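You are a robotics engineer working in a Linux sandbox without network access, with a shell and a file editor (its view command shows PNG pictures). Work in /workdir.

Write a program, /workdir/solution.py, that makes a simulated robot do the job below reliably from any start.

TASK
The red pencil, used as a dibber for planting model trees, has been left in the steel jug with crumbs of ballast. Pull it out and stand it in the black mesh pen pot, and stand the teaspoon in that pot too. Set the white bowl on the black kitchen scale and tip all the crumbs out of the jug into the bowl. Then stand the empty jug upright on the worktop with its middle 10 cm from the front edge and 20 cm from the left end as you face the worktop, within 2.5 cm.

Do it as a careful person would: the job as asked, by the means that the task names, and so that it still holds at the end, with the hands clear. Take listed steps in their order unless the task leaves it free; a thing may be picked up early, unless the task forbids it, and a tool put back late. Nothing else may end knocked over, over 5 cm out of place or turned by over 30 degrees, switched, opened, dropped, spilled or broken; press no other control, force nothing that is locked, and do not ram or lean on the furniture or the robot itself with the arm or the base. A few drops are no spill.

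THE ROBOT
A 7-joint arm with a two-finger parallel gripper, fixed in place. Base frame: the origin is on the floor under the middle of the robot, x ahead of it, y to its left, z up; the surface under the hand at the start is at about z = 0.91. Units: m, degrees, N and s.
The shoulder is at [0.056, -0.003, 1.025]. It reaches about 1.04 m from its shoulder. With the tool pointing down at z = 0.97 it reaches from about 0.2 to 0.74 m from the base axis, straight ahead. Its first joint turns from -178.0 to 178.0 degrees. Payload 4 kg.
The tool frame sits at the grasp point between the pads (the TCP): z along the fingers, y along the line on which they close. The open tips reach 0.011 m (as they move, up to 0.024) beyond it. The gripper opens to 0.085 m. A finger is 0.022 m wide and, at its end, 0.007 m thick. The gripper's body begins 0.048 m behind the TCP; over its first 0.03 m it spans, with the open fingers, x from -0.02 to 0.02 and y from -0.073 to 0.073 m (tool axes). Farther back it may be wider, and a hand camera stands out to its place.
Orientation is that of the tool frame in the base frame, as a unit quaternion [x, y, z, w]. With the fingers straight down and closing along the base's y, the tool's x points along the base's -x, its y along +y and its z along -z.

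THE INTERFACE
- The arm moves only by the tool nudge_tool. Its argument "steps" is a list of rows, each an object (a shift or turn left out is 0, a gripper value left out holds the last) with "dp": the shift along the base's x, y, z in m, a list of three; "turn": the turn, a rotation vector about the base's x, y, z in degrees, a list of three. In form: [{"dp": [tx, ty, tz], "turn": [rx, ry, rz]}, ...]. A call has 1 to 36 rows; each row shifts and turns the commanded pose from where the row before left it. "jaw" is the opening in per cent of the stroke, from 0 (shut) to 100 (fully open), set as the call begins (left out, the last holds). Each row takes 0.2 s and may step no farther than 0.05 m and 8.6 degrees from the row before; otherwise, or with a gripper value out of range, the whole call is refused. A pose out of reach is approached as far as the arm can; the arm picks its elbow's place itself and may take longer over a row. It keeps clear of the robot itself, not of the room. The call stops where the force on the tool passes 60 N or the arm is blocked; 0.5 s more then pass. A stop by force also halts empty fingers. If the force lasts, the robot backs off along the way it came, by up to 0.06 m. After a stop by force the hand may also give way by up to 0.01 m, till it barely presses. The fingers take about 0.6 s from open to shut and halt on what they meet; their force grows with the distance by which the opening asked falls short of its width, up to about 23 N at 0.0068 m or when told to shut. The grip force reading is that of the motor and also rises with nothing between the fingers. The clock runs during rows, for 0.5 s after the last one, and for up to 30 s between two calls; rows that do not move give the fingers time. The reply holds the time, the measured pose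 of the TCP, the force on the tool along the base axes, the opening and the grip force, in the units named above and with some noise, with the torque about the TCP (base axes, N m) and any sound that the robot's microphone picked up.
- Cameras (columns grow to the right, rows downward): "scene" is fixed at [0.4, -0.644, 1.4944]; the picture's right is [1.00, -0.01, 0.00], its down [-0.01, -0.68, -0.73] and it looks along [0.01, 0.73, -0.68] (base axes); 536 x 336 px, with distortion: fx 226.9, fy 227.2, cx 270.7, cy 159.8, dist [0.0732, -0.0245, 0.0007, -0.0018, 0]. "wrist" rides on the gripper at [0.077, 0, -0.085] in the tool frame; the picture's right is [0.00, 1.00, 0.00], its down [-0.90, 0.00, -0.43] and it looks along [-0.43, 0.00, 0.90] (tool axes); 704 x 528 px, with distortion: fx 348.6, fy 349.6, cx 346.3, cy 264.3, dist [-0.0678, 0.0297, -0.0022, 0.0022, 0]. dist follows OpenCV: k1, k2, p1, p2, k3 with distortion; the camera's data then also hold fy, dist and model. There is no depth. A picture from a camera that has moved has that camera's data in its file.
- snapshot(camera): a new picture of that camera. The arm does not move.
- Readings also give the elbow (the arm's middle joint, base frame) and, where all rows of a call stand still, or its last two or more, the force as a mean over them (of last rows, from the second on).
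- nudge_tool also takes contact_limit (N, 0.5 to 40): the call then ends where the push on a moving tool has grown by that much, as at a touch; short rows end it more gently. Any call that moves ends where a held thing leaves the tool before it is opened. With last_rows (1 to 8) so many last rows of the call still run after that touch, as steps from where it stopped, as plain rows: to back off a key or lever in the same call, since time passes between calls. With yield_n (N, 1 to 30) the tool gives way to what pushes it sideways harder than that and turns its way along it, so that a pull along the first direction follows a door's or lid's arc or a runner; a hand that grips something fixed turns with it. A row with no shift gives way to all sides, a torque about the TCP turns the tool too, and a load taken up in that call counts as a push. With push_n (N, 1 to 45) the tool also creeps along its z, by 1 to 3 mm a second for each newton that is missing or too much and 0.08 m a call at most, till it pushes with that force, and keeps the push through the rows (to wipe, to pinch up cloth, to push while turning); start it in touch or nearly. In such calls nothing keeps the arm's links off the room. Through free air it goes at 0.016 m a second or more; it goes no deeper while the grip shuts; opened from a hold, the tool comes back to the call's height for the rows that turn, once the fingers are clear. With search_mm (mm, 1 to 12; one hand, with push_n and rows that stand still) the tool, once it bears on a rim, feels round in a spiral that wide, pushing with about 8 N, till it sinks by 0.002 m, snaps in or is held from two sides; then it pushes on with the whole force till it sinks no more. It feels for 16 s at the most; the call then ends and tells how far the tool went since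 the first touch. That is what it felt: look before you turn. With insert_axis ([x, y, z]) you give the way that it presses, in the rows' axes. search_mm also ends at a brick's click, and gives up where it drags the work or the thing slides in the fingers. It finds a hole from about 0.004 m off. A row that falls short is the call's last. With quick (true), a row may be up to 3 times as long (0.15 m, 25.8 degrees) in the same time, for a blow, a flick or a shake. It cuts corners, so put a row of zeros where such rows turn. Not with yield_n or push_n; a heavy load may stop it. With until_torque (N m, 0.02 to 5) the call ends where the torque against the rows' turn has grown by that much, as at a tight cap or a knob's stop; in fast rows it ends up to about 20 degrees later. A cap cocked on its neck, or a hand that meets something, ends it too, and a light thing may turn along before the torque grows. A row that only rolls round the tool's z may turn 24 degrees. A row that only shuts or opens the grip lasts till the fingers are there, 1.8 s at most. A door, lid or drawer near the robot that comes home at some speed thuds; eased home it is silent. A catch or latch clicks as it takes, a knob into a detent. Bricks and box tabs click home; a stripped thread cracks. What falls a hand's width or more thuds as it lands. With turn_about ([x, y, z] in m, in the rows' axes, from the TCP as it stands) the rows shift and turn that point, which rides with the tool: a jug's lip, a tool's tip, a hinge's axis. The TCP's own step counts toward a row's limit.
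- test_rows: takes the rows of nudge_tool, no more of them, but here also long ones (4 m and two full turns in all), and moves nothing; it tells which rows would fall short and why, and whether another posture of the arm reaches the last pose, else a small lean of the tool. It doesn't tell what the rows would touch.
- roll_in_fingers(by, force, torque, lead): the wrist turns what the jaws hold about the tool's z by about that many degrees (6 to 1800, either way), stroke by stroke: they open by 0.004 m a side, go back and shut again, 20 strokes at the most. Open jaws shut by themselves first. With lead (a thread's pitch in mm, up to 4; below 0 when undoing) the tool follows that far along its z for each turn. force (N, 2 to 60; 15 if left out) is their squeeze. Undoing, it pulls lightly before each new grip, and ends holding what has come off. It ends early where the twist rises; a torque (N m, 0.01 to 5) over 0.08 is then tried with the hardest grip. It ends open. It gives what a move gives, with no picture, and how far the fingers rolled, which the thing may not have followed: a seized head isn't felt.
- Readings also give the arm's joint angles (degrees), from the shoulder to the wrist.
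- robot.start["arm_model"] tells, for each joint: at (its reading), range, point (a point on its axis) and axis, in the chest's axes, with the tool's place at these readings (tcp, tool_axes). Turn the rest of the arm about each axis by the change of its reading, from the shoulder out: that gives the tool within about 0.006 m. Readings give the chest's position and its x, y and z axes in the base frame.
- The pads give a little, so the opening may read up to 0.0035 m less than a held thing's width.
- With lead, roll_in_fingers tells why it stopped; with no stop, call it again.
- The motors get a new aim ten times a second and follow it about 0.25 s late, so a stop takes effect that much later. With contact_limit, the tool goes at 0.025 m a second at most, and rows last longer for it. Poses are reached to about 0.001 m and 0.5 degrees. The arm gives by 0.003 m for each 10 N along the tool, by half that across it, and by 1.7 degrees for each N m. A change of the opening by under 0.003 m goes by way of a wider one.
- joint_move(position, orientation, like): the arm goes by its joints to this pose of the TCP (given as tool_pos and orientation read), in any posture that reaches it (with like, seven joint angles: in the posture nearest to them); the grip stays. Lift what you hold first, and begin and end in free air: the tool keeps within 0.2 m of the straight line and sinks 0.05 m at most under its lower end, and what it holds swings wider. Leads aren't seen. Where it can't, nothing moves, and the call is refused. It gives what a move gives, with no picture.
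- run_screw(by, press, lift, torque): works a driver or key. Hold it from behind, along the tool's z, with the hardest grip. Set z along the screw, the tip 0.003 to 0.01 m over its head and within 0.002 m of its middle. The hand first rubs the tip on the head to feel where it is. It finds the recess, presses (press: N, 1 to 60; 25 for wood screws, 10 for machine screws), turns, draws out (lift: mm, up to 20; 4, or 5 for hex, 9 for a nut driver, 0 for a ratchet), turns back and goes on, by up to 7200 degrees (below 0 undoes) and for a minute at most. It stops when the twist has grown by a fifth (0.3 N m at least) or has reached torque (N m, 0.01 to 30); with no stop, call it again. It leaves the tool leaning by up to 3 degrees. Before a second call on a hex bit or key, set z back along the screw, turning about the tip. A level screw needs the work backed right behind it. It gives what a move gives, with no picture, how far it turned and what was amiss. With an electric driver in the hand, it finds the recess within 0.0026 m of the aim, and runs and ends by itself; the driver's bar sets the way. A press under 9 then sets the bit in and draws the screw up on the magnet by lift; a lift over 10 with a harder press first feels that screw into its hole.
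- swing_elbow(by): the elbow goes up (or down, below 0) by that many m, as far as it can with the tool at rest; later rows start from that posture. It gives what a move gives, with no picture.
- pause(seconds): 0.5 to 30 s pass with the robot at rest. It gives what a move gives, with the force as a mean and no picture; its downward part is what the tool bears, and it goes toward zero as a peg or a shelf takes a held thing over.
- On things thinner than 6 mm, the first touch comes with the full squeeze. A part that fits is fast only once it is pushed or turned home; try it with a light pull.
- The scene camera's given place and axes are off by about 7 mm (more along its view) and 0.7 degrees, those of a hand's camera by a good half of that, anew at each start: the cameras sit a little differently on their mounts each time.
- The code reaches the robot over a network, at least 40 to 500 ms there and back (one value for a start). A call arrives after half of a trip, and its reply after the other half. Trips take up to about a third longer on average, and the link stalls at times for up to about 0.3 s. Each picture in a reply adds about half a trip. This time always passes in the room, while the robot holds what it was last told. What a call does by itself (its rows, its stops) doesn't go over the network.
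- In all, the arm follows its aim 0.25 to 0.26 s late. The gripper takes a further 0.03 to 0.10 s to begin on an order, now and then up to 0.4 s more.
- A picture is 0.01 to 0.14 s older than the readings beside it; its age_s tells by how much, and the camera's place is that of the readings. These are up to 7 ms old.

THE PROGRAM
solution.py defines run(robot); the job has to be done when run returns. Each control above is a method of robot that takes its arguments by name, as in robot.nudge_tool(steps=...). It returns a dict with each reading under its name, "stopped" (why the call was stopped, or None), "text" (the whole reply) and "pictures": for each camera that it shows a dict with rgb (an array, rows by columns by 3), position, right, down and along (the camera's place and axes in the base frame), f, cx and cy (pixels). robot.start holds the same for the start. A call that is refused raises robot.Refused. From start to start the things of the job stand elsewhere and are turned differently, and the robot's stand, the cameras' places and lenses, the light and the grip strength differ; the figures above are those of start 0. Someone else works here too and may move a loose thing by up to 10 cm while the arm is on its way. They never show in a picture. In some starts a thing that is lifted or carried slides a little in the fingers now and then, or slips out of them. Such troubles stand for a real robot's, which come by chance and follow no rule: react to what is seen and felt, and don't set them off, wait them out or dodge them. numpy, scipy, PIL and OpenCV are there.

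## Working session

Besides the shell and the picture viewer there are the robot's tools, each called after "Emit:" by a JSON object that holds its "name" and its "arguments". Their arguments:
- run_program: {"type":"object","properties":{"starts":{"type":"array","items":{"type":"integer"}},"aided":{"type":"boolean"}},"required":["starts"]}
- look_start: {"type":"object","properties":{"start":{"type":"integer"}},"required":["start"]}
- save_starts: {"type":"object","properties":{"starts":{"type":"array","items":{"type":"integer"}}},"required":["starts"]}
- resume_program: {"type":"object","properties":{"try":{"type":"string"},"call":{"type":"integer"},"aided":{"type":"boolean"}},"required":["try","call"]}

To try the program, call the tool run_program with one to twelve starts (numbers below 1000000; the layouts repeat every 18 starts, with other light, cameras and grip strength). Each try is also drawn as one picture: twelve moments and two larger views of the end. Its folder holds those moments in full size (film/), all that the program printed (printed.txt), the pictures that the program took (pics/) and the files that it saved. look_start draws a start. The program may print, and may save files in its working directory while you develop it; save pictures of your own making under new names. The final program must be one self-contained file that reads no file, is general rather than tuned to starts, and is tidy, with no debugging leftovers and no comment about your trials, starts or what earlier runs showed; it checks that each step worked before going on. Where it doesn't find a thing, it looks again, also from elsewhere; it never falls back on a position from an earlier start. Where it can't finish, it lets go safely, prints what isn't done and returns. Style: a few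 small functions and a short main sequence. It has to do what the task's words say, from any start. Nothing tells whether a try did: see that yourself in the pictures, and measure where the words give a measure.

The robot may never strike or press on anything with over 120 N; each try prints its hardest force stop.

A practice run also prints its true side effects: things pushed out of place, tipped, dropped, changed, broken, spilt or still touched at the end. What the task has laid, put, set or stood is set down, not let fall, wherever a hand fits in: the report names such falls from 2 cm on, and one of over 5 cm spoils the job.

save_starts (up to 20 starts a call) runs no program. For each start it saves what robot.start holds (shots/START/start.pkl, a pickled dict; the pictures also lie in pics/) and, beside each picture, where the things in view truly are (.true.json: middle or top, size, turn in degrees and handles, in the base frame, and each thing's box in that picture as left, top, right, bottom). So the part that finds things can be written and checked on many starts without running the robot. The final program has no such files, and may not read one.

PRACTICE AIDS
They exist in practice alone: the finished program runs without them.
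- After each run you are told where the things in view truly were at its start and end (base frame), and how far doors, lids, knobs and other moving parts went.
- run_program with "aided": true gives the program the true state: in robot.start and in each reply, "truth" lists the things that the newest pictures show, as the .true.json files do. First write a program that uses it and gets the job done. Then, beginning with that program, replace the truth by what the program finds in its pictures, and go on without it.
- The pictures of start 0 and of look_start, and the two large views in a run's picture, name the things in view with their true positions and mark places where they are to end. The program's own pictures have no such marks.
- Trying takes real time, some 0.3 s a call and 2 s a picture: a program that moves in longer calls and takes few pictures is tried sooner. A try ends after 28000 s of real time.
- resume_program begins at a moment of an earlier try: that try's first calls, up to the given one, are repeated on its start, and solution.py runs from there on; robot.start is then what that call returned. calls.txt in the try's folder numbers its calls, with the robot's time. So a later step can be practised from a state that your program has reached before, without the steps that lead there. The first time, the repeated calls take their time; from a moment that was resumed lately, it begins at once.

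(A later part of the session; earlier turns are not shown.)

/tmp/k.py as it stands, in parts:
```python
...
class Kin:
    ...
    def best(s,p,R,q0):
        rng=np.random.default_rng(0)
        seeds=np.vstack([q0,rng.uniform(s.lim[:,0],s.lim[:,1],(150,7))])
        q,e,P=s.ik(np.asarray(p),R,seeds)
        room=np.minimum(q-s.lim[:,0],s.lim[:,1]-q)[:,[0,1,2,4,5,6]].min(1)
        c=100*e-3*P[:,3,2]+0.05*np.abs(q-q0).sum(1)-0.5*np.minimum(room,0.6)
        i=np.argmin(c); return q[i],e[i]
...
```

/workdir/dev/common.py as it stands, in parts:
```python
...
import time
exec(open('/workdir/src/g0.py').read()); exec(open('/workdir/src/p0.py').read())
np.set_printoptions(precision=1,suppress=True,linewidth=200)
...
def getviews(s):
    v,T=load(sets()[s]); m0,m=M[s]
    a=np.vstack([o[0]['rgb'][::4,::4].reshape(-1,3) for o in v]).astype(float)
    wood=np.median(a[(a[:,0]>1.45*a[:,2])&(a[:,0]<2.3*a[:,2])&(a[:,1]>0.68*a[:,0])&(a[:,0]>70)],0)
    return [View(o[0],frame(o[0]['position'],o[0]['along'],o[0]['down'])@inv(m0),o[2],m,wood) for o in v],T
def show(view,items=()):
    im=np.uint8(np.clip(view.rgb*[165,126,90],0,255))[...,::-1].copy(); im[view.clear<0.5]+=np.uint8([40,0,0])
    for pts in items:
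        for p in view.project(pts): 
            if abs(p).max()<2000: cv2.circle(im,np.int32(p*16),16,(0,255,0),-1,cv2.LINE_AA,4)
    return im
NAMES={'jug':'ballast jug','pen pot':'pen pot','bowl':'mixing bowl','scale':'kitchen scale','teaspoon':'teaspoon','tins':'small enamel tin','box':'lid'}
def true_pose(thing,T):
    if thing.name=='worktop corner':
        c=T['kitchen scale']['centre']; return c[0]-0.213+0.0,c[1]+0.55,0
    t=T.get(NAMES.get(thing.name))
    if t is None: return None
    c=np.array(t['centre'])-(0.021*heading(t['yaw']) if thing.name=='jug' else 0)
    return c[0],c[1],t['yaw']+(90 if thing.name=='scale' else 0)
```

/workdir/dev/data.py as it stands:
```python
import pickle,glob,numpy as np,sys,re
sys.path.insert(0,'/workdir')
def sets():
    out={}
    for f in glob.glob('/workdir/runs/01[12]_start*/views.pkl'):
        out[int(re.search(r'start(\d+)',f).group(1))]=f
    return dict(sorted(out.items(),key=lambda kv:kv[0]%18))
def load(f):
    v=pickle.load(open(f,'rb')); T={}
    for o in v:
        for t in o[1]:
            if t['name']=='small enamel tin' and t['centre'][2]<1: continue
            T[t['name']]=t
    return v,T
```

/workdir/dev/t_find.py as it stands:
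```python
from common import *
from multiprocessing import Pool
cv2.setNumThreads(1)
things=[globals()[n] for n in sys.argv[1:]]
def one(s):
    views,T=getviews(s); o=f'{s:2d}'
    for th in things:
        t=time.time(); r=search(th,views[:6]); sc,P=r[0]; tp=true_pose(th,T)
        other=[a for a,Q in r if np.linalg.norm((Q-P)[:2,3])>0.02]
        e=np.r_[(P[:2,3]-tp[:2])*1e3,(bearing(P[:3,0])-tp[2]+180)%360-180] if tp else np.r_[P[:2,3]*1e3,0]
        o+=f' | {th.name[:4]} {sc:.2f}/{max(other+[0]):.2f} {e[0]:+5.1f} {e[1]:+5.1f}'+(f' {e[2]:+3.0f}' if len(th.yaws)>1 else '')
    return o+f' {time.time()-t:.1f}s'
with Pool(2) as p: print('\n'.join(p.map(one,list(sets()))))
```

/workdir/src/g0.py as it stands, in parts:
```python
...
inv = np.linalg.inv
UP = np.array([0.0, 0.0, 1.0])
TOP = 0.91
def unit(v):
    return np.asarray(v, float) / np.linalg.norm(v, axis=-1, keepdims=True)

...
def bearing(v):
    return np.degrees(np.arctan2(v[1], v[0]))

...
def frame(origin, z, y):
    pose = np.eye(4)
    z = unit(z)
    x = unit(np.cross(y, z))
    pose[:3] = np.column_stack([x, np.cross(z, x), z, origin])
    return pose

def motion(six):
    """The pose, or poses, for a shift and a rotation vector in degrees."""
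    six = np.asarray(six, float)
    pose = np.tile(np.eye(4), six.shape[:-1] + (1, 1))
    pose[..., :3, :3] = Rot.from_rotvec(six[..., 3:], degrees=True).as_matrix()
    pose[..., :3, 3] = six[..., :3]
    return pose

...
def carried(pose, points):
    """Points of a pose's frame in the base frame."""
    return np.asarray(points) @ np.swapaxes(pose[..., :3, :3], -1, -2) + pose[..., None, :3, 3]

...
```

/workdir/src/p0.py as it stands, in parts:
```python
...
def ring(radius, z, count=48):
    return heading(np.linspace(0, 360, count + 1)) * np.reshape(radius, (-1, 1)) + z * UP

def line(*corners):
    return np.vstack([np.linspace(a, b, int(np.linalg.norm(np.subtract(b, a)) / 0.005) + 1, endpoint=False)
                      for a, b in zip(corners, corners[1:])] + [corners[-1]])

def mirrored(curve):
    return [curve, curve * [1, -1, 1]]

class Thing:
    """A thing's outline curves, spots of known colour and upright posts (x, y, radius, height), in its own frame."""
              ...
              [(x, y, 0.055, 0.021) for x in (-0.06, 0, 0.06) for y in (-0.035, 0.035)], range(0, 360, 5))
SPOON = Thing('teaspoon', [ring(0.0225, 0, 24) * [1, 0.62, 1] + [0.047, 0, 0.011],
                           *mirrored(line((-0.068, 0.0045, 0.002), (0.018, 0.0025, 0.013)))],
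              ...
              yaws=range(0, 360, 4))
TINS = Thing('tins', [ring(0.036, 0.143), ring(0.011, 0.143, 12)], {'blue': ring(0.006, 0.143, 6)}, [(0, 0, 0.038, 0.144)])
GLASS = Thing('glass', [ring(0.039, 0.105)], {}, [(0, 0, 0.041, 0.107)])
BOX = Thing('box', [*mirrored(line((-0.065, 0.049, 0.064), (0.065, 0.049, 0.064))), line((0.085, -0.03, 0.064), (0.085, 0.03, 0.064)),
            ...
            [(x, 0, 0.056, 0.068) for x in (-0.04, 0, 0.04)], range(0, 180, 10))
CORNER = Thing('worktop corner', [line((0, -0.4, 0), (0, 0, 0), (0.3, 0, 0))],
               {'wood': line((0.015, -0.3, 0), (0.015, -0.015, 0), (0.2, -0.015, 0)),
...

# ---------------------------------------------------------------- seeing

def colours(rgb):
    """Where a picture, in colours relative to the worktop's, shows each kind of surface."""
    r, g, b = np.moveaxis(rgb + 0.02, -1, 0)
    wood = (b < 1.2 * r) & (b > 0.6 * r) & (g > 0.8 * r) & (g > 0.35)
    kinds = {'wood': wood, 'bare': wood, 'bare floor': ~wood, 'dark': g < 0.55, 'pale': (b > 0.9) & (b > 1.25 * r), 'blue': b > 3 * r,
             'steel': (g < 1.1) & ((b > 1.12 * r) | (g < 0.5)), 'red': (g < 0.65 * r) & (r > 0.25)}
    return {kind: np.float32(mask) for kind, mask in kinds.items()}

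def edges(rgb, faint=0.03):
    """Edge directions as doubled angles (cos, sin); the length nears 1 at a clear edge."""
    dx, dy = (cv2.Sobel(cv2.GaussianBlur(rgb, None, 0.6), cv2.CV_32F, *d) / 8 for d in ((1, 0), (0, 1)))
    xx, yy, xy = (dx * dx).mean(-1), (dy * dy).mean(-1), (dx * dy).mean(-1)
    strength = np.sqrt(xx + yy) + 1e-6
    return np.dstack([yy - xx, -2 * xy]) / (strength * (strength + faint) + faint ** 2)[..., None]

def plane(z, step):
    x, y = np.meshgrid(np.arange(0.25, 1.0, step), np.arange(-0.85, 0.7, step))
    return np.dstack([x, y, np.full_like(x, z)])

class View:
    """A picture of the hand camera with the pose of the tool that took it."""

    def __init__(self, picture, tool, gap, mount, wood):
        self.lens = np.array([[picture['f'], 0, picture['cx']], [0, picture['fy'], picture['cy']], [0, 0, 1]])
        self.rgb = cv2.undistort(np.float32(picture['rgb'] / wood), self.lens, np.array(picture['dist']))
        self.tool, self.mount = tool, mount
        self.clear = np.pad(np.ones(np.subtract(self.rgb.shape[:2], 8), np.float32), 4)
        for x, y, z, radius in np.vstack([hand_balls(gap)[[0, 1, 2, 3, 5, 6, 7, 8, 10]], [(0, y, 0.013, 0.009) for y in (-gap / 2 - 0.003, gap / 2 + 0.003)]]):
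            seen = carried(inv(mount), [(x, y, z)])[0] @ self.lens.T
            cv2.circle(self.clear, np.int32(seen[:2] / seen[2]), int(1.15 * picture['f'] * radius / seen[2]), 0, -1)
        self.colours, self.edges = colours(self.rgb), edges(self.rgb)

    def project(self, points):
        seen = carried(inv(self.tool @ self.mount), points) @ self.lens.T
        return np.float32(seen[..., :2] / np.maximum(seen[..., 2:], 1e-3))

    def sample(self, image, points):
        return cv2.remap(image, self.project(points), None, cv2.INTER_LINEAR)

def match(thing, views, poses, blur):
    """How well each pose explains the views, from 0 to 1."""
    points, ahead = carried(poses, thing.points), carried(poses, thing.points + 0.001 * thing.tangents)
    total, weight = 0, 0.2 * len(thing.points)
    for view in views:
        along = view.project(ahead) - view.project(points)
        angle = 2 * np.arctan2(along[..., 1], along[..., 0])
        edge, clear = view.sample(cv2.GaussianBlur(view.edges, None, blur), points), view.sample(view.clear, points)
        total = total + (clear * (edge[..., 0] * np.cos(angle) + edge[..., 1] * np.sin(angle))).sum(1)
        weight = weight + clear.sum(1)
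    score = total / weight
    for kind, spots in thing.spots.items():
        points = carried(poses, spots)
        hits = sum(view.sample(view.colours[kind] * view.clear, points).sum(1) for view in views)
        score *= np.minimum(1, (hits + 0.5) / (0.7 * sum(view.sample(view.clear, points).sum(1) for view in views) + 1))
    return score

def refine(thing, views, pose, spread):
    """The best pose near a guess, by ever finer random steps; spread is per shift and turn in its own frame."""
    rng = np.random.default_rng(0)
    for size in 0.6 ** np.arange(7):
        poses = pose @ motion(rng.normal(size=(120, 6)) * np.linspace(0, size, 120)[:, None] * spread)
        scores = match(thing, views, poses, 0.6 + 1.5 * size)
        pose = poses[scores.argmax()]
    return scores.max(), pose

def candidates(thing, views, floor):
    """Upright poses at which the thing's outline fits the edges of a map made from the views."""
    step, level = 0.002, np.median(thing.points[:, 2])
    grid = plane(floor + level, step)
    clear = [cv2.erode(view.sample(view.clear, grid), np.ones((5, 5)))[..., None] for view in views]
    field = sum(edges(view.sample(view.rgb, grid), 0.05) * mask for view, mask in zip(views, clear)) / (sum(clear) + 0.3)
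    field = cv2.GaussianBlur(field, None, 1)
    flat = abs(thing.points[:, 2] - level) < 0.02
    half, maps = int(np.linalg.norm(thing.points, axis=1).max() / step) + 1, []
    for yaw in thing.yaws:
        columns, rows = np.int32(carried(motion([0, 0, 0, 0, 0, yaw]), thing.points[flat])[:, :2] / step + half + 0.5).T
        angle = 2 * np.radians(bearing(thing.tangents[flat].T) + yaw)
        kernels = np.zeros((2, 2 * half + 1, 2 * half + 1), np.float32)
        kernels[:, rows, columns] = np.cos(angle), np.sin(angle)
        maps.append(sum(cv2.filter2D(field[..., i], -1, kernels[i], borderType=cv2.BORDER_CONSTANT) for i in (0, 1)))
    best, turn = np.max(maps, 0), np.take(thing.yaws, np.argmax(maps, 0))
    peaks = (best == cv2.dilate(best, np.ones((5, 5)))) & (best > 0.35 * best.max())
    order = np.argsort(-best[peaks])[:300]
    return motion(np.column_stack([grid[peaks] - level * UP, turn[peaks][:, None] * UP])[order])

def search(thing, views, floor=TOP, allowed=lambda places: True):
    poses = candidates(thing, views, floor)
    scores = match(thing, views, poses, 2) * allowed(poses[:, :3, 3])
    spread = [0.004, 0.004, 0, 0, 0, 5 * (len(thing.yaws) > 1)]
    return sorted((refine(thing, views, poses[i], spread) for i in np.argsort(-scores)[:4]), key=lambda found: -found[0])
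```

View /tmp/a.png

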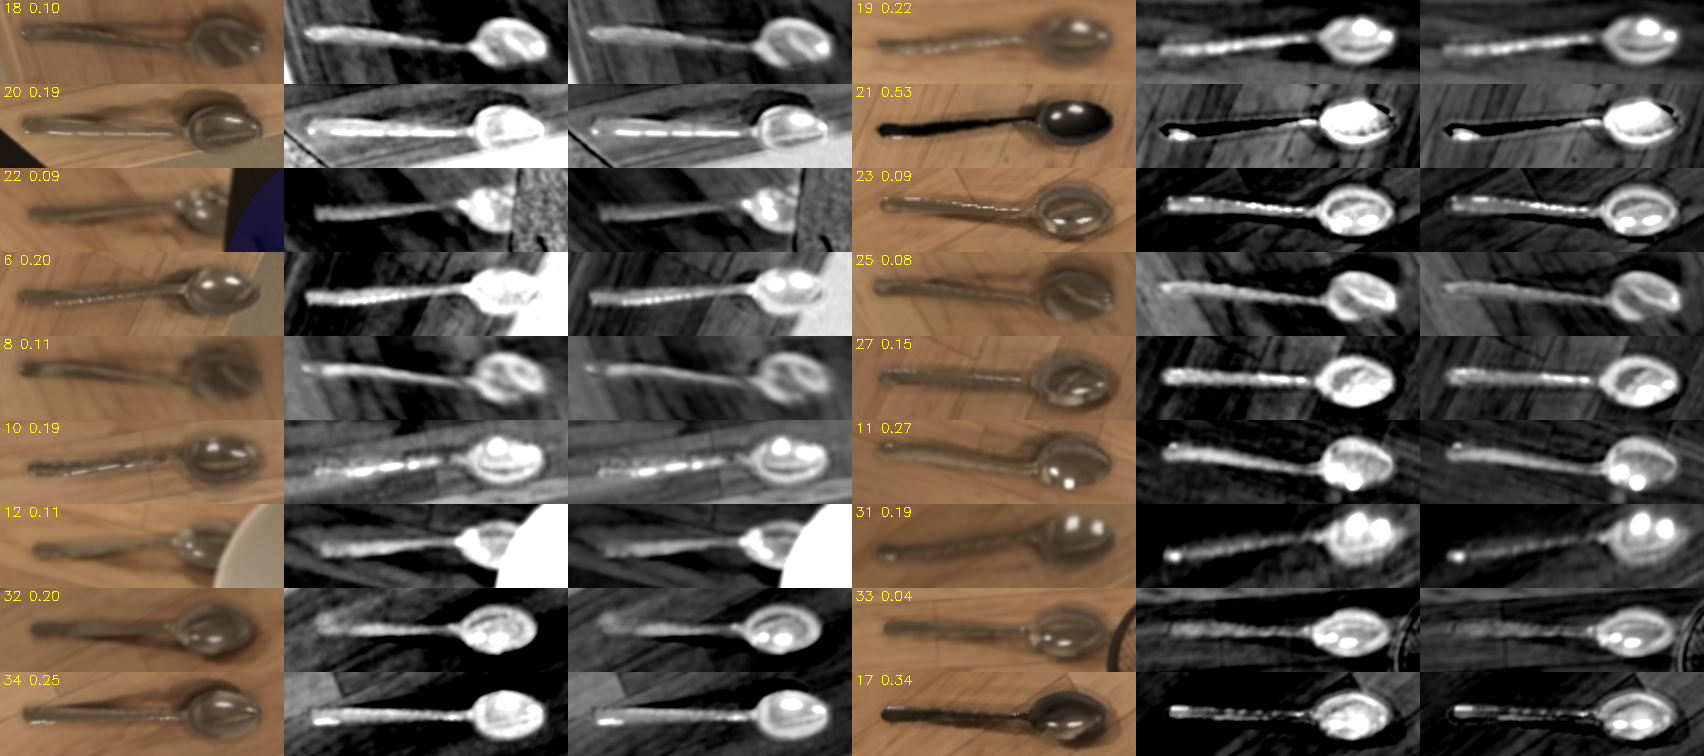

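```bash
cd /workdir/dev && cat > t_map.py <<'E'
from common import *
ims=[]
for s in (33,17,18,22):
    views,T=getviews(s); c=T['kitchen scale']['centre']; f,l=c[0]-0.213,c[1]+0.55
    y,x=np.meshgrid(np.arange(l+0.06,l-0.24,-0.001),np.arange(f+0.2,f-0.05,-0.001)); X=np.dstack([x,y,x*0+TOP]); row=[]
    for w in sorted(views,key=lambda w:-w.sample(w.clear,X).mean())[:2]:
        im=np.uint8(np.clip(w.sample(w.rgb,X)*[165,126,90],0,255))[...,::-1].copy(); cv2.line(im,(0,200),(100,200),(0,255,0)); cv2.line(im,(60,150),(60,250),(0,255,0)); row.append(im)
        row.append(np.uint8(np.repeat(w.sample(w.colours['wood'],X)[...,None],3,2)*255))
    r=search(GLASS,views[:6],allowed=lambda p:p[:,1]<-0.15); P=r[0][1]; print(s,r[0][0],P[:3,3]*1e3)
    for w in sorted(views,key=lambda w:-w.sample(w.clear,carried(P,GLASS.points)[None]).mean())[:2]:
        u=np.int32(w.project(carried(P,[[0,0,0.06]]))[0]); im=np.pad(show(w,[carried(P,GLASS.points),carried(P,ring(0.033,0,12))]),((125,125),(125,125),(0,0))); u=np.clip(u,0,(703,527)); row.append(im[u[1]:u[1]+250,u[0]:u[0]+250])
    ims.append(np.hstack([r[:250,:300] for r in row]))
cv2.imwrite('/tmp/a.png',np.vstack(ims))
E
python t_map.py
```

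```text
33 0.49877873 [ 642.2 -538.7  910. ]
17 0.54765856 [390.   98.5 910. ]
18 0.3464718 [643.8 463.4 910. ]
22 0.29910815 [ 684.9 -501.3  910. ]
```

View /tmp/a.png

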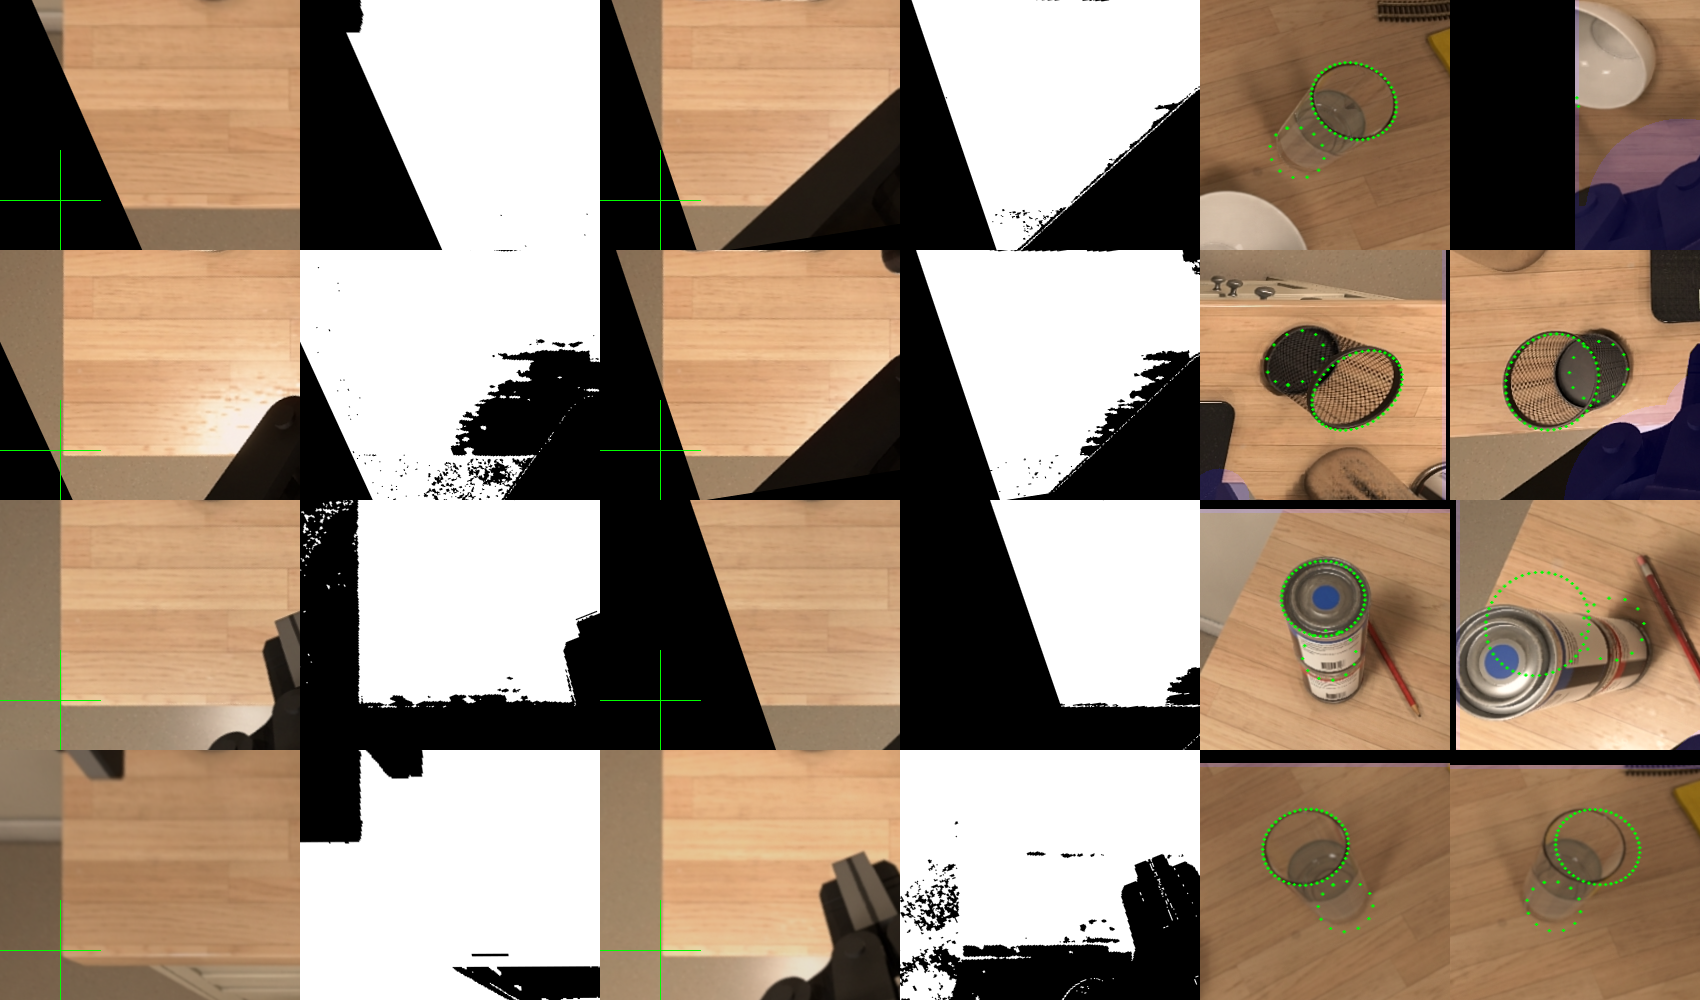

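```bash
cd /workdir && python - <<'E'
s=open('src/p0.py').read()
a=s.index("SPOON = Thing"); b=s.index("TINS = Thing")
s=s[:a]+'''STEM = line((-0.066, 0, 0.002), (-0.03, 0, 0.006), (0.012, 0, 0.013), (0.024, 0, 0.011))
STEM_SIDE = np.outer(np.interp(STEM[:, 0], (-0.055, 0.02), (0.0047, 0.0025)), (0, 1, 0))
SCOOP = ring(1, 0, 24) * [0.0225, 0.014, 0]
SPOON = Thing('teaspoon', [SCOOP + [0.047, 0, 0.009], *mirrored(STEM + STEM_SIDE)],
              {'metal': np.vstack([STEM, 0.7 * SCOOP[::2] + [0.047, 0, 0.008]]),
               'bare': np.vstack([*mirrored(STEM[:-2] + STEM_SIDE[:-2] + [0, 0.003, 0]), [(-0.075, 0, 0.002)] * 3,
                                  1.25 * np.roll(SCOOP, 10, 0)[:21] + [0.047, 0, 0.009]])}, yaws=range(0, 360, 4))
'''+s[b:]
a=s.index("CORNER = Thing"); b=s.index("# ---------------------------------------------------------------- seeing")
s=s[:a]+'''CORNER = Thing('worktop corner', [line((0, -0.2, 0), (0, 0, 0), (0.2, 0, 0))],
               {'light': line((0.01, -0.1, 0), (0.01, -0.01, 0), (0.1, -0.01, 0))}, yaws=(-4, -2, 0, 2, 4))

'''+s[b:]
a=s.index("def colours"); b=s.index("def edges")
s=s[:a]+'''def colours(rgb):
    """Where a picture, in colours relative to the worktop's, shows each kind of surface."""
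    r, g, b = np.moveaxis(cv2.GaussianBlur(rgb, None, 0.7) + 0.02, -1, 0)
    grey = np.uint8(np.clip(100 + 800 * np.log((g + 0.1) / (r + 0.1)) + 600 * np.maximum(0.42 - r, 0), 0, 255))
    metal = np.clip((np.float32(grey) - cv2.medianBlur(grey, 121) - 10) / 30, 0, 1)
    kinds = {'light': g > 0.7, 'dark': g < 0.55, 'pale': (b > 0.9) & (b > 1.25 * r), 'blue': b > 3 * r, 'metal': metal, 'bare': 1 - metal,
             'steel': (g < 1.1) & ((b > 1.12 * r) | (g < 0.5)), 'red': (g < 0.65 * r) & (r > 0.25)}
    return {kind: np.float32(mask) for kind, mask in kinds.items()}

'''+s[b:]
a=s.index("def match"); b=s.index("def refine")
s=s[:a]+'''def pooled(views, points, values, unseen=0.0):
    """For each point, the mean of its values over the views that show it."""
    clear = np.array([view.sample(view.clear, points) for view in views])
    return ((clear * values).sum(0) + 0.2 * unseen) / (clear.sum(0) + 0.2)

def share(views, points, kind):
    return pooled(views, points, [view.sample(view.colours[kind], points) for view in views], 0.5)

def match(thing, views, poses, blur):
    """How well each pose explains the views, from 0 to 1."""
    points, ahead = carried(poses, thing.points), carried(poses, thing.points + 0.001 * thing.tangents)
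    fits = []
    for view in views:
        along = view.project(ahead) - view.project(points)
        angle = 2 * np.arctan2(along[..., 1], along[..., 0])
        edge = view.sample(cv2.GaussianBlur(view.edges, None, blur), points)
        fits.append(edge[..., 0] * np.cos(angle) + edge[..., 1] * np.sin(angle))
    shares = [share(views, carried(poses, spots), kind).mean(1) for kind, spots in thing.spots.items()]
    return pooled(views, points, fits).mean(1) * np.prod(shares, 0)

'''+s[b:]
s=s.replace("GLASS = Thing('glass', [ring(0.039, 0.105)], {},","GLASS = Thing('glass', [ring(0.039, 0.115)], {'metal': ring(0.012, 0.05, 8), 'bare': ring(0.05, 0.115, 12)},")
open('src/p0.py','w').write(s)
E
cd dev && time python t_find.py SPOON GLASS CORNER POT JUG && python - <<'E'
from common import *
for s in (18,19,22,8,10,32):
    views,T=getviews(s); P=search(GLASS,views[:6],allowed=lambda p:p[:,1]<-0.15)[0][1]; best=[]
    for r in (0.036,0.037,0.038,0.039,0.04):
        sc,Q=refine(Thing('g',[ring(r,0.115)],{}),views,P,[.004,.004,.01,0,0,0]); best.append((round(sc,2),r,(Q[2,3]-TOP+0.115).round(4)))
    print(s,max(best),P[:2,3]*1e3)
E
```

```text
18 | teas 0.25/0.15  +6.0  -0.1  -0 | glas 0.24/0.15 +638.0 +459.4 | work 0.57/0.41  -5.1  -0.3  +0 | pen  0.31/0.11  +0.6  +0.8 | jug 0.47/0.28  +1.4  +0.7  -1 2.1s
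19 | teas 0.24/0.13  -0.4  -1.9  -0 | glas 0.17/0.14 +465.4 +144.0 | work 0.59/0.47  -5.6  -0.8  -0 | pen  0.34/0.09  -0.6  +0.9 | jug 0.44/0.22  +0.8  -0.3  -2 2.3s
20 | teas 0.23/0.09  -1.8  -0.8  -0 | glas 0.17/0.16 +684.9 +209.9 | work 0.61/0.47  -7.5  -0.9  -0 | pen  0.34/0.11  -2.9  -0.1 | jug 0.45/0.22  -0.9  +0.3  -2 2.1s
21 | teas 0.54/0.13  -0.2  -0.3  +1 | glas 0.27/0.19 +374.4 +199.1 | work 0.58/0.47  -6.8  -2.2  +0 | pen  0.32/0.25  -0.5  +0.1 | jug 0.49/0.28  -0.2  -0.6  -1 2.0s
22 | teas 0.22/0.10  -0.4  +0.2  +1 | glas 0.16/0.12 +639.0 +402.4 | work 0.54/0.40  -6.0  -1.7  -0 | pen  0.28/0.07  +1.7  -1.0 | jug 0.39/0.20  +0.6  -0.9  -1 2.0s
23 | teas 0.29/0.12  +0.0  +0.9  -0 | glas 0.17/0.15 +412.3 +109.8 | work 0.58/0.43  -6.2  -1.1  -0 | pen  0.35/0.12  +1.0  -0.4 | jug 0.46/0.24  -0.2  -0.1  -1 2.3s
 6 | teas 0.21/0.14  -0.4  -0.4  +1 | glas 0.33/0.27 +578.5 +244.1 | work 0.56/0.38  -5.0  -1.0  +0 | pen  0.28/0.13  +1.4  -0.6 | jug 0.42/0.21  +0.3  +0.8  -0 2.2s
25 | teas 0.15/0.13 +231.2 +398.3 -65 | glas 0.17/0.17 +638.2 +404.2 | work 0.55/0.46  -7.0  -0.8  -0 | pen  0.32/0.09  +0.5  -0.1 | jug 0.47/0.22  -0.4  +0.2  -2 2.5s
 8 | teas 0.27/0.16  +0.0  +1.7  -0 | glas 0.25/0.18 +617.2 +249.4 | work 0.56/0.40  -6.9  +0.2  +0 | pen  0.34/0.07  -1.7  +1.1 | jug 0.45/0.21  +0.1  +0.8  -1 2.3s
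27 | teas 0.27/0.12  -1.9  -2.1  -1 | glas 0.21/0.20 +582.5 +401.4 | work 0.54/0.42  -5.6  -3.3  +0 | pen  0.34/0.11  +0.2  -1.0 | jug 0.44/0.27  +0.0  -1.5  -0 2.3s
10 | teas 0.21/0.11  -0.9  -0.4  +1 | glas 0.20/0.17 +636.0 +403.7 | work 0.56/0.41  -7.1  -1.6  +0 | pen  0.33/0.11  +0.6  -0.0 | jug 0.39/0.23  -0.6  -0.6  -2 2.4s
11 | teas 0.29/0.13  -1.0  -0.3  -1 | glas 0.19/0.14 +480.7 +115.1 | work 0.61/0.48  -6.8  -2.0  -0 | pen  0.36/0.11  -0.3  -1.7 | jug 0.49/0.23  -0.4  -1.0  -2 2.3s
12 | teas 0.19/0.16  +0.2  -1.0  +1 | glas 0.24/0.19 +365.8 +32.2 | work 0.51/0.44  -5.7  -1.5  -0 | pen  0.26/0.07  -0.8  -0.8 | jug 0.41/0.20  +0.2  -1.2  -2 2.6s
31 | teas 0.26/0.12  -0.3  -2.4  +1 | glas 0.20/0.17 +694.9 +202.3 | work 0.57/0.47  -5.0  -2.8  +0 | pen  0.36/0.11  -0.0  -1.1 | jug 0.44/0.22  +1.2  -1.9  -2 2.3s
32 | teas 0.24/0.14  -1.9  -1.5  +0 | glas 0.16/0.15 +638.6 +402.8 | work 0.57/0.38  -7.3  -2.5  +0 | pen  0.33/0.10  -1.3  -0.9 | jug 0.41/0.21  -0.4  -1.2  -2 1.9s
33 | teas 0.23/0.12  +0.8  -2.0  +1 | glas 0.23/0.21 +366.7 -100.9 | work 0.55/0.44  -5.1  -1.6  -0 | pen  0.28/0.18  +1.7  +1.1 | jug 0.47/0.24  +0.5  -0.8  -1 2.2s
34 | teas 0.29/0.15  -1.5  -0.7  +1 | glas 0.24/0.21 +659.1 +214.7 | work 0.49/0.41  -6.2  -1.4  +0 | pen  0.33/0.20  +0.4  +0.6 | jug 0.43/0.18  -0.5  +0.1  -2 2.7s
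17 | teas 0.35/0.23  -0.4  -1.6  +0 | glas 0.21/0.16 +392.1 +94.0 | work 0.53/0.47  -5.4  -1.8  -0 | pen  0.32/0.26  -0.5  -1.5 | jug 0.48/0.22  +0.1  -0.9  -1 2.1s
18 (np.float64(0.45), 0.036, np.float64(0.1275)) [638.  459.4]
19 (np.float64(0.3), 0.039, np.float64(0.1052)) [ 675.7 -547. ]
22 (np.float64(0.3), 0.037, np.float64(0.1062)) [ 682.4 -484.1]
8 (np.float64(0.48), 0.038, np.float64(0.117)) [617.2 249.4]
10 (np.float64(0.34), 0.039, np.float64(0.104)) [ 674.4 -499. ]
32 (np.float64(0.33), 0.039, np.float64(0.1039)) [ 674.1 -501. ]
real	1m53.183s
user	3m31.458s
sys	0m5.446s
```

```bash
cd /workdir && sed -i 's/\[ring(0.039, 0.115)\], {.metal.: ring(0.012, 0.05, 8), .bare.: ring(0.05, 0.115, 12)}/[ring(0.039, 0.105)], {'"'"'metal'"'"': ring(0.012, 0.05, 8), '"'"'bare'"'"': ring(0.05, 0.105, 12)}/' src/p0.py && cd dev && cat > t_sp3.py <<'E'
from common import *
from multiprocessing import Pool
cv2.setNumThreads(1)
def comp(th,views,P):
    sh=[share(views,carried(P[None],sp),k).mean() for k,sp in th.spots.items()]; return f"e{match(th,views,P[None],0.7)[0]/np.prod(sh):.2f} "+' '.join(f'{x:.2f}' for x in sh)
def one(s):
    views,T=getviews(s); views=views[:6]; x,y,a=true_pose(SPOON,T)
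    sc,P=refine(SPOON,views,motion([x,y,TOP,0,0,a]),[.003,.003,0,0,0,3])
    r=[q for q in search(SPOON,views,allowed=lambda p:np.hypot(p[:,0]-x,p[:,1]-y)>0.03)][0]
    C=candidates(SPOON,views,TOP); d=np.linalg.norm(C[:,:2,3]-[x,y],axis=1)+abs((bearing(C[:,:3,0].T)-a+180)%360-180)/2000
    return f'{s} true {sc:.2f} {comp(SPOON,views,P)} | false {r[0]:.2f} {comp(SPOON,views,r[1])} at {r[1][:2,3]*100} rank {d.argmin()} d {d.min()*1e3:.0f}'
with Pool(2) as p: print('\n'.join(p.map(one,list(sets()))))
E
python t_sp3.py
```

```text
18 true 0.26 e0.30 0.91 0.97 | false 0.15 e0.27 0.83 0.67 at [70.8  3.6] rank 27 d 8
19 true 0.24 e0.31 0.82 0.97 | false 0.13 e0.25 0.82 0.65 at [70.6 -3.5] rank 6 d 4
20 true 0.23 e0.34 0.72 0.93 | false 0.12 e0.20 0.75 0.74 at [65.5  1.1] rank 20 d 3
21 true 0.54 e0.59 0.96 0.95 | false 0.13 e0.23 0.75 0.76 at [65.8 -1.5] rank 0 d 3
22 true 0.22 e0.28 0.83 0.95 | false 0.13 e0.23 0.84 0.68 at [70.6  1.2] rank 67 d 4
23 true 0.29 e0.33 0.94 0.93 | false 0.12 e0.28 0.73 0.58 at [36.3 -4.5] rank 4 d 6
6 true 0.21 e0.29 0.79 0.92 | false 0.14 e0.28 0.56 0.89 at [32.4 -9.3] rank 89 d 2
25 true 0.25 e0.30 0.86 0.97 | false 0.15 e0.27 0.80 0.68 at [70.6 -1.5] rank 26 d 4
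8 true 0.27 e0.31 0.92 0.96 | false 0.16 e0.28 0.85 0.65 at [75.7 -1.4] rank 30 d 4
27 true 0.27 e0.30 0.94 0.95 | false 0.12 e0.32 0.56 0.70 at [59.8 57.2] rank 25 d 7
10 true 0.21 e0.33 0.69 0.94 | false 0.11 e0.19 0.67 0.86 at [48.  45.6] rank 3 d 6
11 true 0.29 e0.32 0.95 0.96 | false 0.13 e0.23 0.86 0.68 at [70.6 -6.6] rank 27 d 6
12 true 0.19 e0.24 0.94 0.86 | false 0.17 e0.30 0.62 0.87 at [ 32.  -11.8] rank 68 d 2
31 true 0.26 e0.31 0.89 0.94 | false 0.12 e0.24 0.78 0.67 at [70.8  1.1] rank 39 d 3
32 true 0.24 e0.28 0.92 0.91 | false 0.14 e0.26 0.78 0.69 at [70.5 -1.5] rank 12 d 7
33 true 0.23 e0.31 0.77 0.95 | false 0.12 e0.20 0.86 0.66 at [65.7 -6.5] rank 24 d 3
34 true 0.29 e0.33 0.94 0.92 | false 0.15 e0.28 0.61 0.86 at [ 31.8 -12.7] rank 35 d 3
17 true 0.35 e0.45 0.89 0.88 | false 0.23 e0.36 0.80 0.78 at [31.7 -7.3] rank 0 d 3
```

```bash
cd /workdir && python - <<'E'
s=open('src/p0.py').read()
s=s.replace("""1.25 * np.roll(SCOOP, 10, 0)[:21] + [0.047, 0, 0.009]])}, yaws=range(0, 360, 4))""",
"""1.25 * np.roll(SCOOP, 10, 0)[:21] + [0.047, 0, 0.009]]),
               'light': ring(1, 0, 12) * [0.08, 0.025, 0]}, yaws=range(0, 360, 5))
SHAFT = line((-0.068, 0, 0), (0.068, 0, 0))
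PENCIL = Thing('pencil', mirrored(SHAFT + [0, 0.0037, 0]), {'red': SHAFT, 'not red': np.vstack(mirrored(SHAFT + [0, 0.008, 0]))})""")
s=s.replace("""    kinds = {'light': g > 0.7,""","""    red = (g < 0.68 * r) & (r > 0.15)
    kinds = {'light': g > 0.5,""").replace("""'red': (g < 0.65 * r) & (r > 0.25)}""","""'red': red, 'not red': ~red}""")
a=s.index("def plane("); b=s.index("class View")
s=s[:a]+'''def plane(middle, reach, step):
    """A level grid of points round a middle."""
    x, y = np.meshgrid(*(np.arange(-r, r, step) for r in reach))
    return np.dstack([x, y, 0 * x]) + middle

'''+s[b:]
s=s.replace('''def pooled(''','''    def rays(self, pixels):
        return np.column_stack([pixels, np.ones(len(pixels))]) @ ((self.tool @ self.mount)[:3, :3] @ inv(self.lens)).T

    @property
    def eye(self):
        return (self.tool @ self.mount)[:3, 3]

    def meet(self, pixels, point, normal):
        """Where the rays through pixels meet a plane."""
        rays = self.rays(pixels)
        return self.eye + rays * ((point - self.eye) @ normal / (rays @ normal))[:, None]

def pooled(''')
a=s.index("def candidates")
s=s[:a]+'''def standing(thing, views, middle, reach):
    """Upright poses round a middle at which the thing fits a map made from the views."""
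    level = np.median(thing.points[:, 2])
    grid = plane(middle + level * UP, reach, 0.002)
    field = [edges(view.sample(view.rgb, grid), 0.05) for view in views]
    field = [cv2.GaussianBlur(pooled(views, grid, np.array(field)[..., i]), None, 1) for i in (0, 1)]
    spots = [(share(views, grid, kind), points) for kind, points in thing.spots.items() if abs(points[:, 2] - level).max() < 0.02]
    flat, maps = abs(thing.points[:, 2] - level) < 0.02, []

    def mean_under(image, points, weights=1):
        cells = np.int32(np.round(carried(motion([0, 0, 0, 0, 0, yaw]), points)[:, 1::-1] / 0.002))
        kernel = np.zeros(2 * abs(cells).max(0) + 1)
        np.add.at(kernel, tuple((cells + abs(cells).max(0)).T), weights / len(cells))
        return cv2.filter2D(image, -1, kernel)

    for yaw in thing.yaws:
        angle = 2 * np.radians(bearing(thing.tangents[flat].T) + yaw)
        fit = mean_under(field[0], thing.points[flat], np.cos(angle)) + mean_under(field[1], thing.points[flat], np.sin(angle))
        maps.append(fit * np.prod([mean_under(*spot) for spot in spots], 0))
    best, turn = np.max(maps, 0), np.take(thing.yaws, np.argmax(maps, 0))
    peaks = best == cv2.dilate(best, np.ones((5, 5)))
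    return motion(np.column_stack([grid[peaks] - level * UP, np.outer(turn[peaks], UP)])[np.argsort(-best[peaks])[:200]])

def red_strokes(view):
    """The ends of the long, thin red patches in a view."""
    count, labels, stats, _ = cv2.connectedComponentsWithStats(np.uint8(view.colours['red'] * view.clear))
    for label in np.flatnonzero(stats[1:, 4] > 50) + 1:
        pixels = np.float32(np.argwhere(labels == label)[:, ::-1])
        along, middle = cv2.fitLine(pixels, cv2.DIST_WELSCH, 0, 0.01, 0.01).reshape(2, 2)
        spans = (pixels - middle) @ along
        if np.ptp(spans) ** 2 > 4 * len(pixels):
            yield middle + np.outer([spans.min(), spans.max()], along)

def slanting(views):
    """Poses of a pencil, lying or not, that line up with red strokes; x points to its lower end."""
    strokes = [(view, ends) for view in views for ends in red_strokes(view)]
    poses = []
    for view, ends in strokes:
        for point, normal in [((TOP + 0.004) * UP, UP)] + [(other.eye, np.cross(*other.rays(its))) for other, its in strokes if other is not view]:
            high, low = sorted(view.meet(ends, point, normal), key=lambda end: -end[2])
            if TOP - 0.01 < low[2] and high[2] < TOP + 0.2 and 0.04 < np.linalg.norm(high - low) < 0.18:
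                across = np.cross(UP, low - high)
                poses.append(frame(high + 0.068 * unit(low - high), np.cross(low - high, across), across))
    return np.reshape(poses, (-1, 4, 4))

def search(thing, views, floor=TOP, allowed=lambda places: True):
    poses = slanting(views) if thing is PENCIL else standing(thing, views, np.array([0.62, -0.07, floor]), (0.38, 0.78))
    scores = match(thing, views, poses, 2) * allowed(poses[:, :3, 3])
    spread = [0.004, 0.004, 0.004, 0, 3, 3] if thing is PENCIL else [0.004, 0.004, 0, 0, 0, 5 * (len(thing.yaws) > 1)]
    return sorted((refine(thing, views, poses[i], spread) for i in np.argsort(-scores)[:4] if scores[i] > 0), key=lambda found: -found[0])
'''
open('src/p0.py','w').write(s)
E
cd dev && python t_sp3.py 2>&1 | tail -3; sed -i 's/; C=cand.*//; /C=candidates/d; s/ rank {d.argmin()} d {d.min()\*1e3:.0f}//' t_sp3.py; time python t_find.py SPOON GLASS CORNER POT JUG
cat > t_pen.py <<'E'
from common import *
for s in sets():
    views,T=getviews(s); t=T['pencil']; o=''
    for vs in (views[:6],views[3:]):
        r=search(PENCIL,vs); sc,P=r[0]; e=inv(P)@[*t['centre'],1]
        other=[a for a,Q in r if np.linalg.norm((Q-P)[:2,3])>0.04]
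        o+=f" | n{len(slanting(vs))} {sc:.2f}/{max(other+[0]):.2f} err {e[:3]*1e3} yaw {(bearing(P[:3,0])-t['yaw']+90)%180-90:+.1f} slope {np.degrees(np.arcsin(-P[2,0])):.1f}"
    print(s,o,'true slope',round(np.degrees(np.arcsin((t['foot_top_z'][1]-t['foot_top_z'][0]-0.006)/0.172))))
E
python t_pen.py
```

```text
    raise self._value
NameError: name 'candidates' is not defined
18 | teas 0.25/0.13  +0.6  +1.4  -1 | glas 0.23/0.23 +686.3 -452.0 | work 0.57/0.41  -5.1  -0.3  +0 | pen  0.31/0.11  +0.6  +0.8 | jug 0.47/0.27  +1.4  +0.7  -1 2.7s
19 | teas 0.24/0.11  -0.3  -1.9  -0 | glas 0.24/0.23 +471.6 +155.0 | work 0.59/0.47  -5.6  -0.8  -0 | pen  0.34/0.09  -0.6  +0.9 | jug 0.44/0.22  +0.8  -0.3  -2 2.1s
20 | teas 0.22/0.09  -1.7  -0.4  -0 | glas 0.25/0.23 +635.6 -500.3 | work 0.61/0.47  -7.5  -0.9  -0 | pen  0.34/0.11  -2.9  -0.1 | jug 0.45/0.21  -0.9  +0.3  -2 2.2s
21 | teas 0.51/0.09  -0.5  -0.5  +1 | glas 0.29/0.23 +381.7 +199.0 | work 0.58/0.47  -6.8  -2.2  +0 | pen  0.32/0.25  -0.5  +0.1 | jug 0.49/0.31  -0.2  -0.6  -1 2.9s
22 | teas 0.21/0.10  -0.6  +0.3  +1 | glas 0.23/0.16 +685.0 -501.3 | work 0.54/0.41  -6.0  -1.7  -0 | pen  0.28/0.09  +1.7  -1.0 | jug 0.39/0.20  +0.6  -0.9  -1 2.8s
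23 | teas 0.28/0.11  -0.1  +0.8  -0 | glas 0.26/0.26 +684.1 -548.6 | work 0.58/0.43  -6.2  -1.1  -0 | pen  0.35/0.12  +1.0  -0.4 | jug 0.46/0.24  -0.2  -0.1  -1 2.9s
 6 | teas 0.20/0.13  -0.4  -0.4  +1 | glas 0.23/0.23 +397.6 +171.7 | work 0.56/0.40  -5.0  -1.0  +0 | pen  0.28/0.13  +1.4  -0.6 | jug 0.42/0.22  +0.3  +0.8  -0 2.0s
25 | teas 0.24/0.11  -0.3  +0.8  -0 | glas 0.28/0.26 +440.6 +161.4 | work 0.55/0.46  -7.0  -0.8  -0 | pen  0.32/0.09  +0.5  -0.1 | jug 0.47/0.22  -0.4  +0.2  -2 2.3s
 8 | teas 0.27/0.10  +0.2  +1.7  -0 | glas 0.31/0.15 +488.6 +192.7 | work 0.56/0.40  -6.9  +0.2  +0 | pen  0.34/0.07  -1.7  +1.1 | jug 0.45/0.21  +0.1  +0.8  -1 2.0s
27 | teas 0.23/0.12  +1.8  -0.4  -1 | glas 0.27/0.23 +426.3 +152.8 | work 0.54/0.42  -5.6  -3.3  +0 | pen  0.34/0.11  +0.2  -1.0 | jug 0.44/0.26  +0.0  -1.5  -0 2.5s
10 | teas 0.19/0.11  -1.5  -1.4  -0 | glas 0.23/0.17 +684.2 -501.3 | work 0.56/0.41  -7.1  -1.6  +0 | pen  0.33/0.11  +0.6  -0.0 | jug 0.39/0.23  -0.6  -0.6  -2 2.2s
11 | teas 0.28/0.09  -1.0  -0.4  -1 | glas 0.28/0.28 +487.4 +113.1 | work 0.61/0.48  -6.8  -2.0  -0 | pen  0.36/0.11  -0.3  -1.7 | jug 0.49/0.23  -0.4  -1.0  -2 2.4s
12 | teas 0.18/0.14  +0.3  -1.0  +1 | glas 0.25/0.23 +637.6 -501.8 | work 0.51/0.44  -5.7  -1.5  -0 | pen  0.26/0.07  -0.8  -0.8 | jug 0.41/0.20  +0.2  -1.2  -2 2.4s
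31 | teas 0.25/0.11  -0.3  -2.4  +1 | glas 0.22/0.18 +685.6 -502.1 | work 0.57/0.47  -5.0  -2.8  +0 | pen  0.36/0.11  -0.0  -1.1 | jug 0.44/0.21  +1.2  -1.9  -2 2.6s
32 | teas 0.22/0.09  -1.9  -1.6  +0 | glas 0.23/0.21 +683.7 -502.1 | work 0.57/0.38  -7.3  -2.5  +0 | pen  0.33/0.10  -1.3  -0.9 | jug 0.41/0.21  -0.4  -1.2  -2 2.2s
33 | teas 0.21/0.08  +0.8  -2.0  +1 | glas 0.34/0.21 +642.0 -538.7 | work 0.55/0.45  -5.1  -1.6  -0 | pen  0.28/0.18  +1.7  +1.1 | jug 0.47/0.24  +0.5  -0.8  -1 2.4s
34 | teas 0.27/0.15  -1.4  -0.7  +0 | glas 0.34/0.23 +641.2 -489.2 | work 0.49/0.41  -6.2  -1.4  +0 | pen  0.33/0.20  +0.4  +0.6 | jug 0.43/0.18  -0.5  +0.1  -2 2.4s
17 | teas 0.34/0.21  -0.4  -1.5  +0 | glas 0.33/0.25 +389.8 +98.8 | work 0.53/0.47  -5.4  -1.8  -0 | pen  0.32/0.26  -0.5  -1.5 | jug 0.48/0.22  +0.1  -0.9  -1 2.3s
18  | n14 0.32/0.00 err [10.4 -1.5 16.5] yaw +2.5 slope 21.2 | n12 0.38/0.00 err [-6.6 -0.4  1.3] yaw +0.1 slope 0.8 true slope 1
19  | n14 0.24/0.00 err [-6.5  1.   5.8] yaw +1.1 slope -5.6 | n17 0.31/0.00 err [-6.1  0.4  5.8] yaw +1.9 slope -3.2 true slope 1
20  | n18 0.29/0.00 err [ 4.3 -2.1  0.3] yaw -0.4 slope 2.7 | n17 0.32/0.00 err [-4.1  2.3  0.7] yaw +0.9 slope -1.3 true slope 1
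21  | n20 0.41/0.00 err [-4.3 -0.3  1.5] yaw -0.5 slope -2.8 | n19 0.43/0.00 err [3.7 0.4 2.7] yaw +0.6 slope 3.4 true slope 1
22  | n16 0.27/0.00 err [-35.4  -0.3   3.9] yaw +1.1 slope -1.9 | n16 0.31/0.00 err [-8.3 -0.5  1.7] yaw +1.2 slope 3.5 true slope 1
23  | n15 0.27/0.00 err [-4.7  0.9  3.3] yaw +1.4 slope -4.7 | n23 0.31/0.00 err [-4.1  0.7  2.1] yaw +1.5 slope -3.0 true slope 1
6  | n8 0.53/0.00 err [-5.1  0.1 -0.7] yaw +0.7 slope 19.7 | n13 0.53/0.00 err [-5.3  0.2 -0.7] yaw +0.8 slope 19.5 true slope 20
25  | n9 0.26/0.00 err [-11.9   1.3   4.4] yaw +1.7 slope -3.4 | n18 0.30/0.00 err [-9.2  0.9  1.9] yaw +1.6 slope -0.3 true slope 1
8  | n4 0.05/0.00 err [-5.4  3.2 -0.8] yaw +0.3 slope -1.5 | n16 0.13/0.00 err [-5.2  1.1  0.7] yaw -0.4 slope 0.2 true slope 1
27  | n11 0.50/0.00 err [-3.9 -0.3 -0.4] yaw -0.7 slope 14.9 | n11 0.55/0.00 err [-7.9 -0.4 -0. ] yaw -0.0 slope 17.4 true slope 18
10  | n5 0.10/0.04 err [-7.6 -0.1 -0.3] yaw +3.7 slope 55.3 | n9 0.10/0.00 err [-10.3   0.4   0.3] yaw +2.2 slope 56.8 true slope 55
11  | n16 0.32/0.00 err [-2.6  0.7  2.3] yaw +0.5 slope -2.8 | n30 0.32/0.00 err [-4.6  0.6  2.3] yaw +1.0 slope -2.8 true slope 1
12  | n3 0.48/0.07 err [-7.3  0.3 -1.2] yaw -0.2 slope 15.9 | n13 0.52/0.00 err [-7.3  0.2 -1.1] yaw +0.2 slope 16.4 true slope 17
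31  | n14 0.26/0.00 err [-6.1 -2.1  4.1] yaw -0.6 slope -4.5 | n16 0.32/0.00 err [3.5 2.  5.5] yaw +0.4 slope 5.6 true slope 1
32  | n16 0.29/0.00 err [-11.4  -1.    3.8] yaw +0.1 slope 0.3 | n17 0.35/0.00 err [-11.6  -0.9   1. ] yaw +0.4 slope 3.3 true slope 1
33  | n25 0.37/0.00 err [2.2 1.9 4.8] yaw +0.3 slope 0.8 | n9 0.30/0.00 err [-7.3 -2.7  1.9] yaw -0.1 slope 3.1 true slope 1
34  | n25 0.36/0.00 err [ 3.8 -1.   2.1] yaw +1.2 slope 0.6 | n9 0.36/0.00 err [-8.6 -0.7  3.6] yaw -0.3 slope 3.3 true slope 1
17  | n15 0.47/0.00 err [-5.6  0.3 -1.4] yaw +0.1 slope 25.5 | n22 0.53/0.00 err [-8.2  0.4 -1.5] yaw +0.3 slope 26.0 true slope 27
real	2m24.498s
user	4m32.945s
sys	0m4.949s
```

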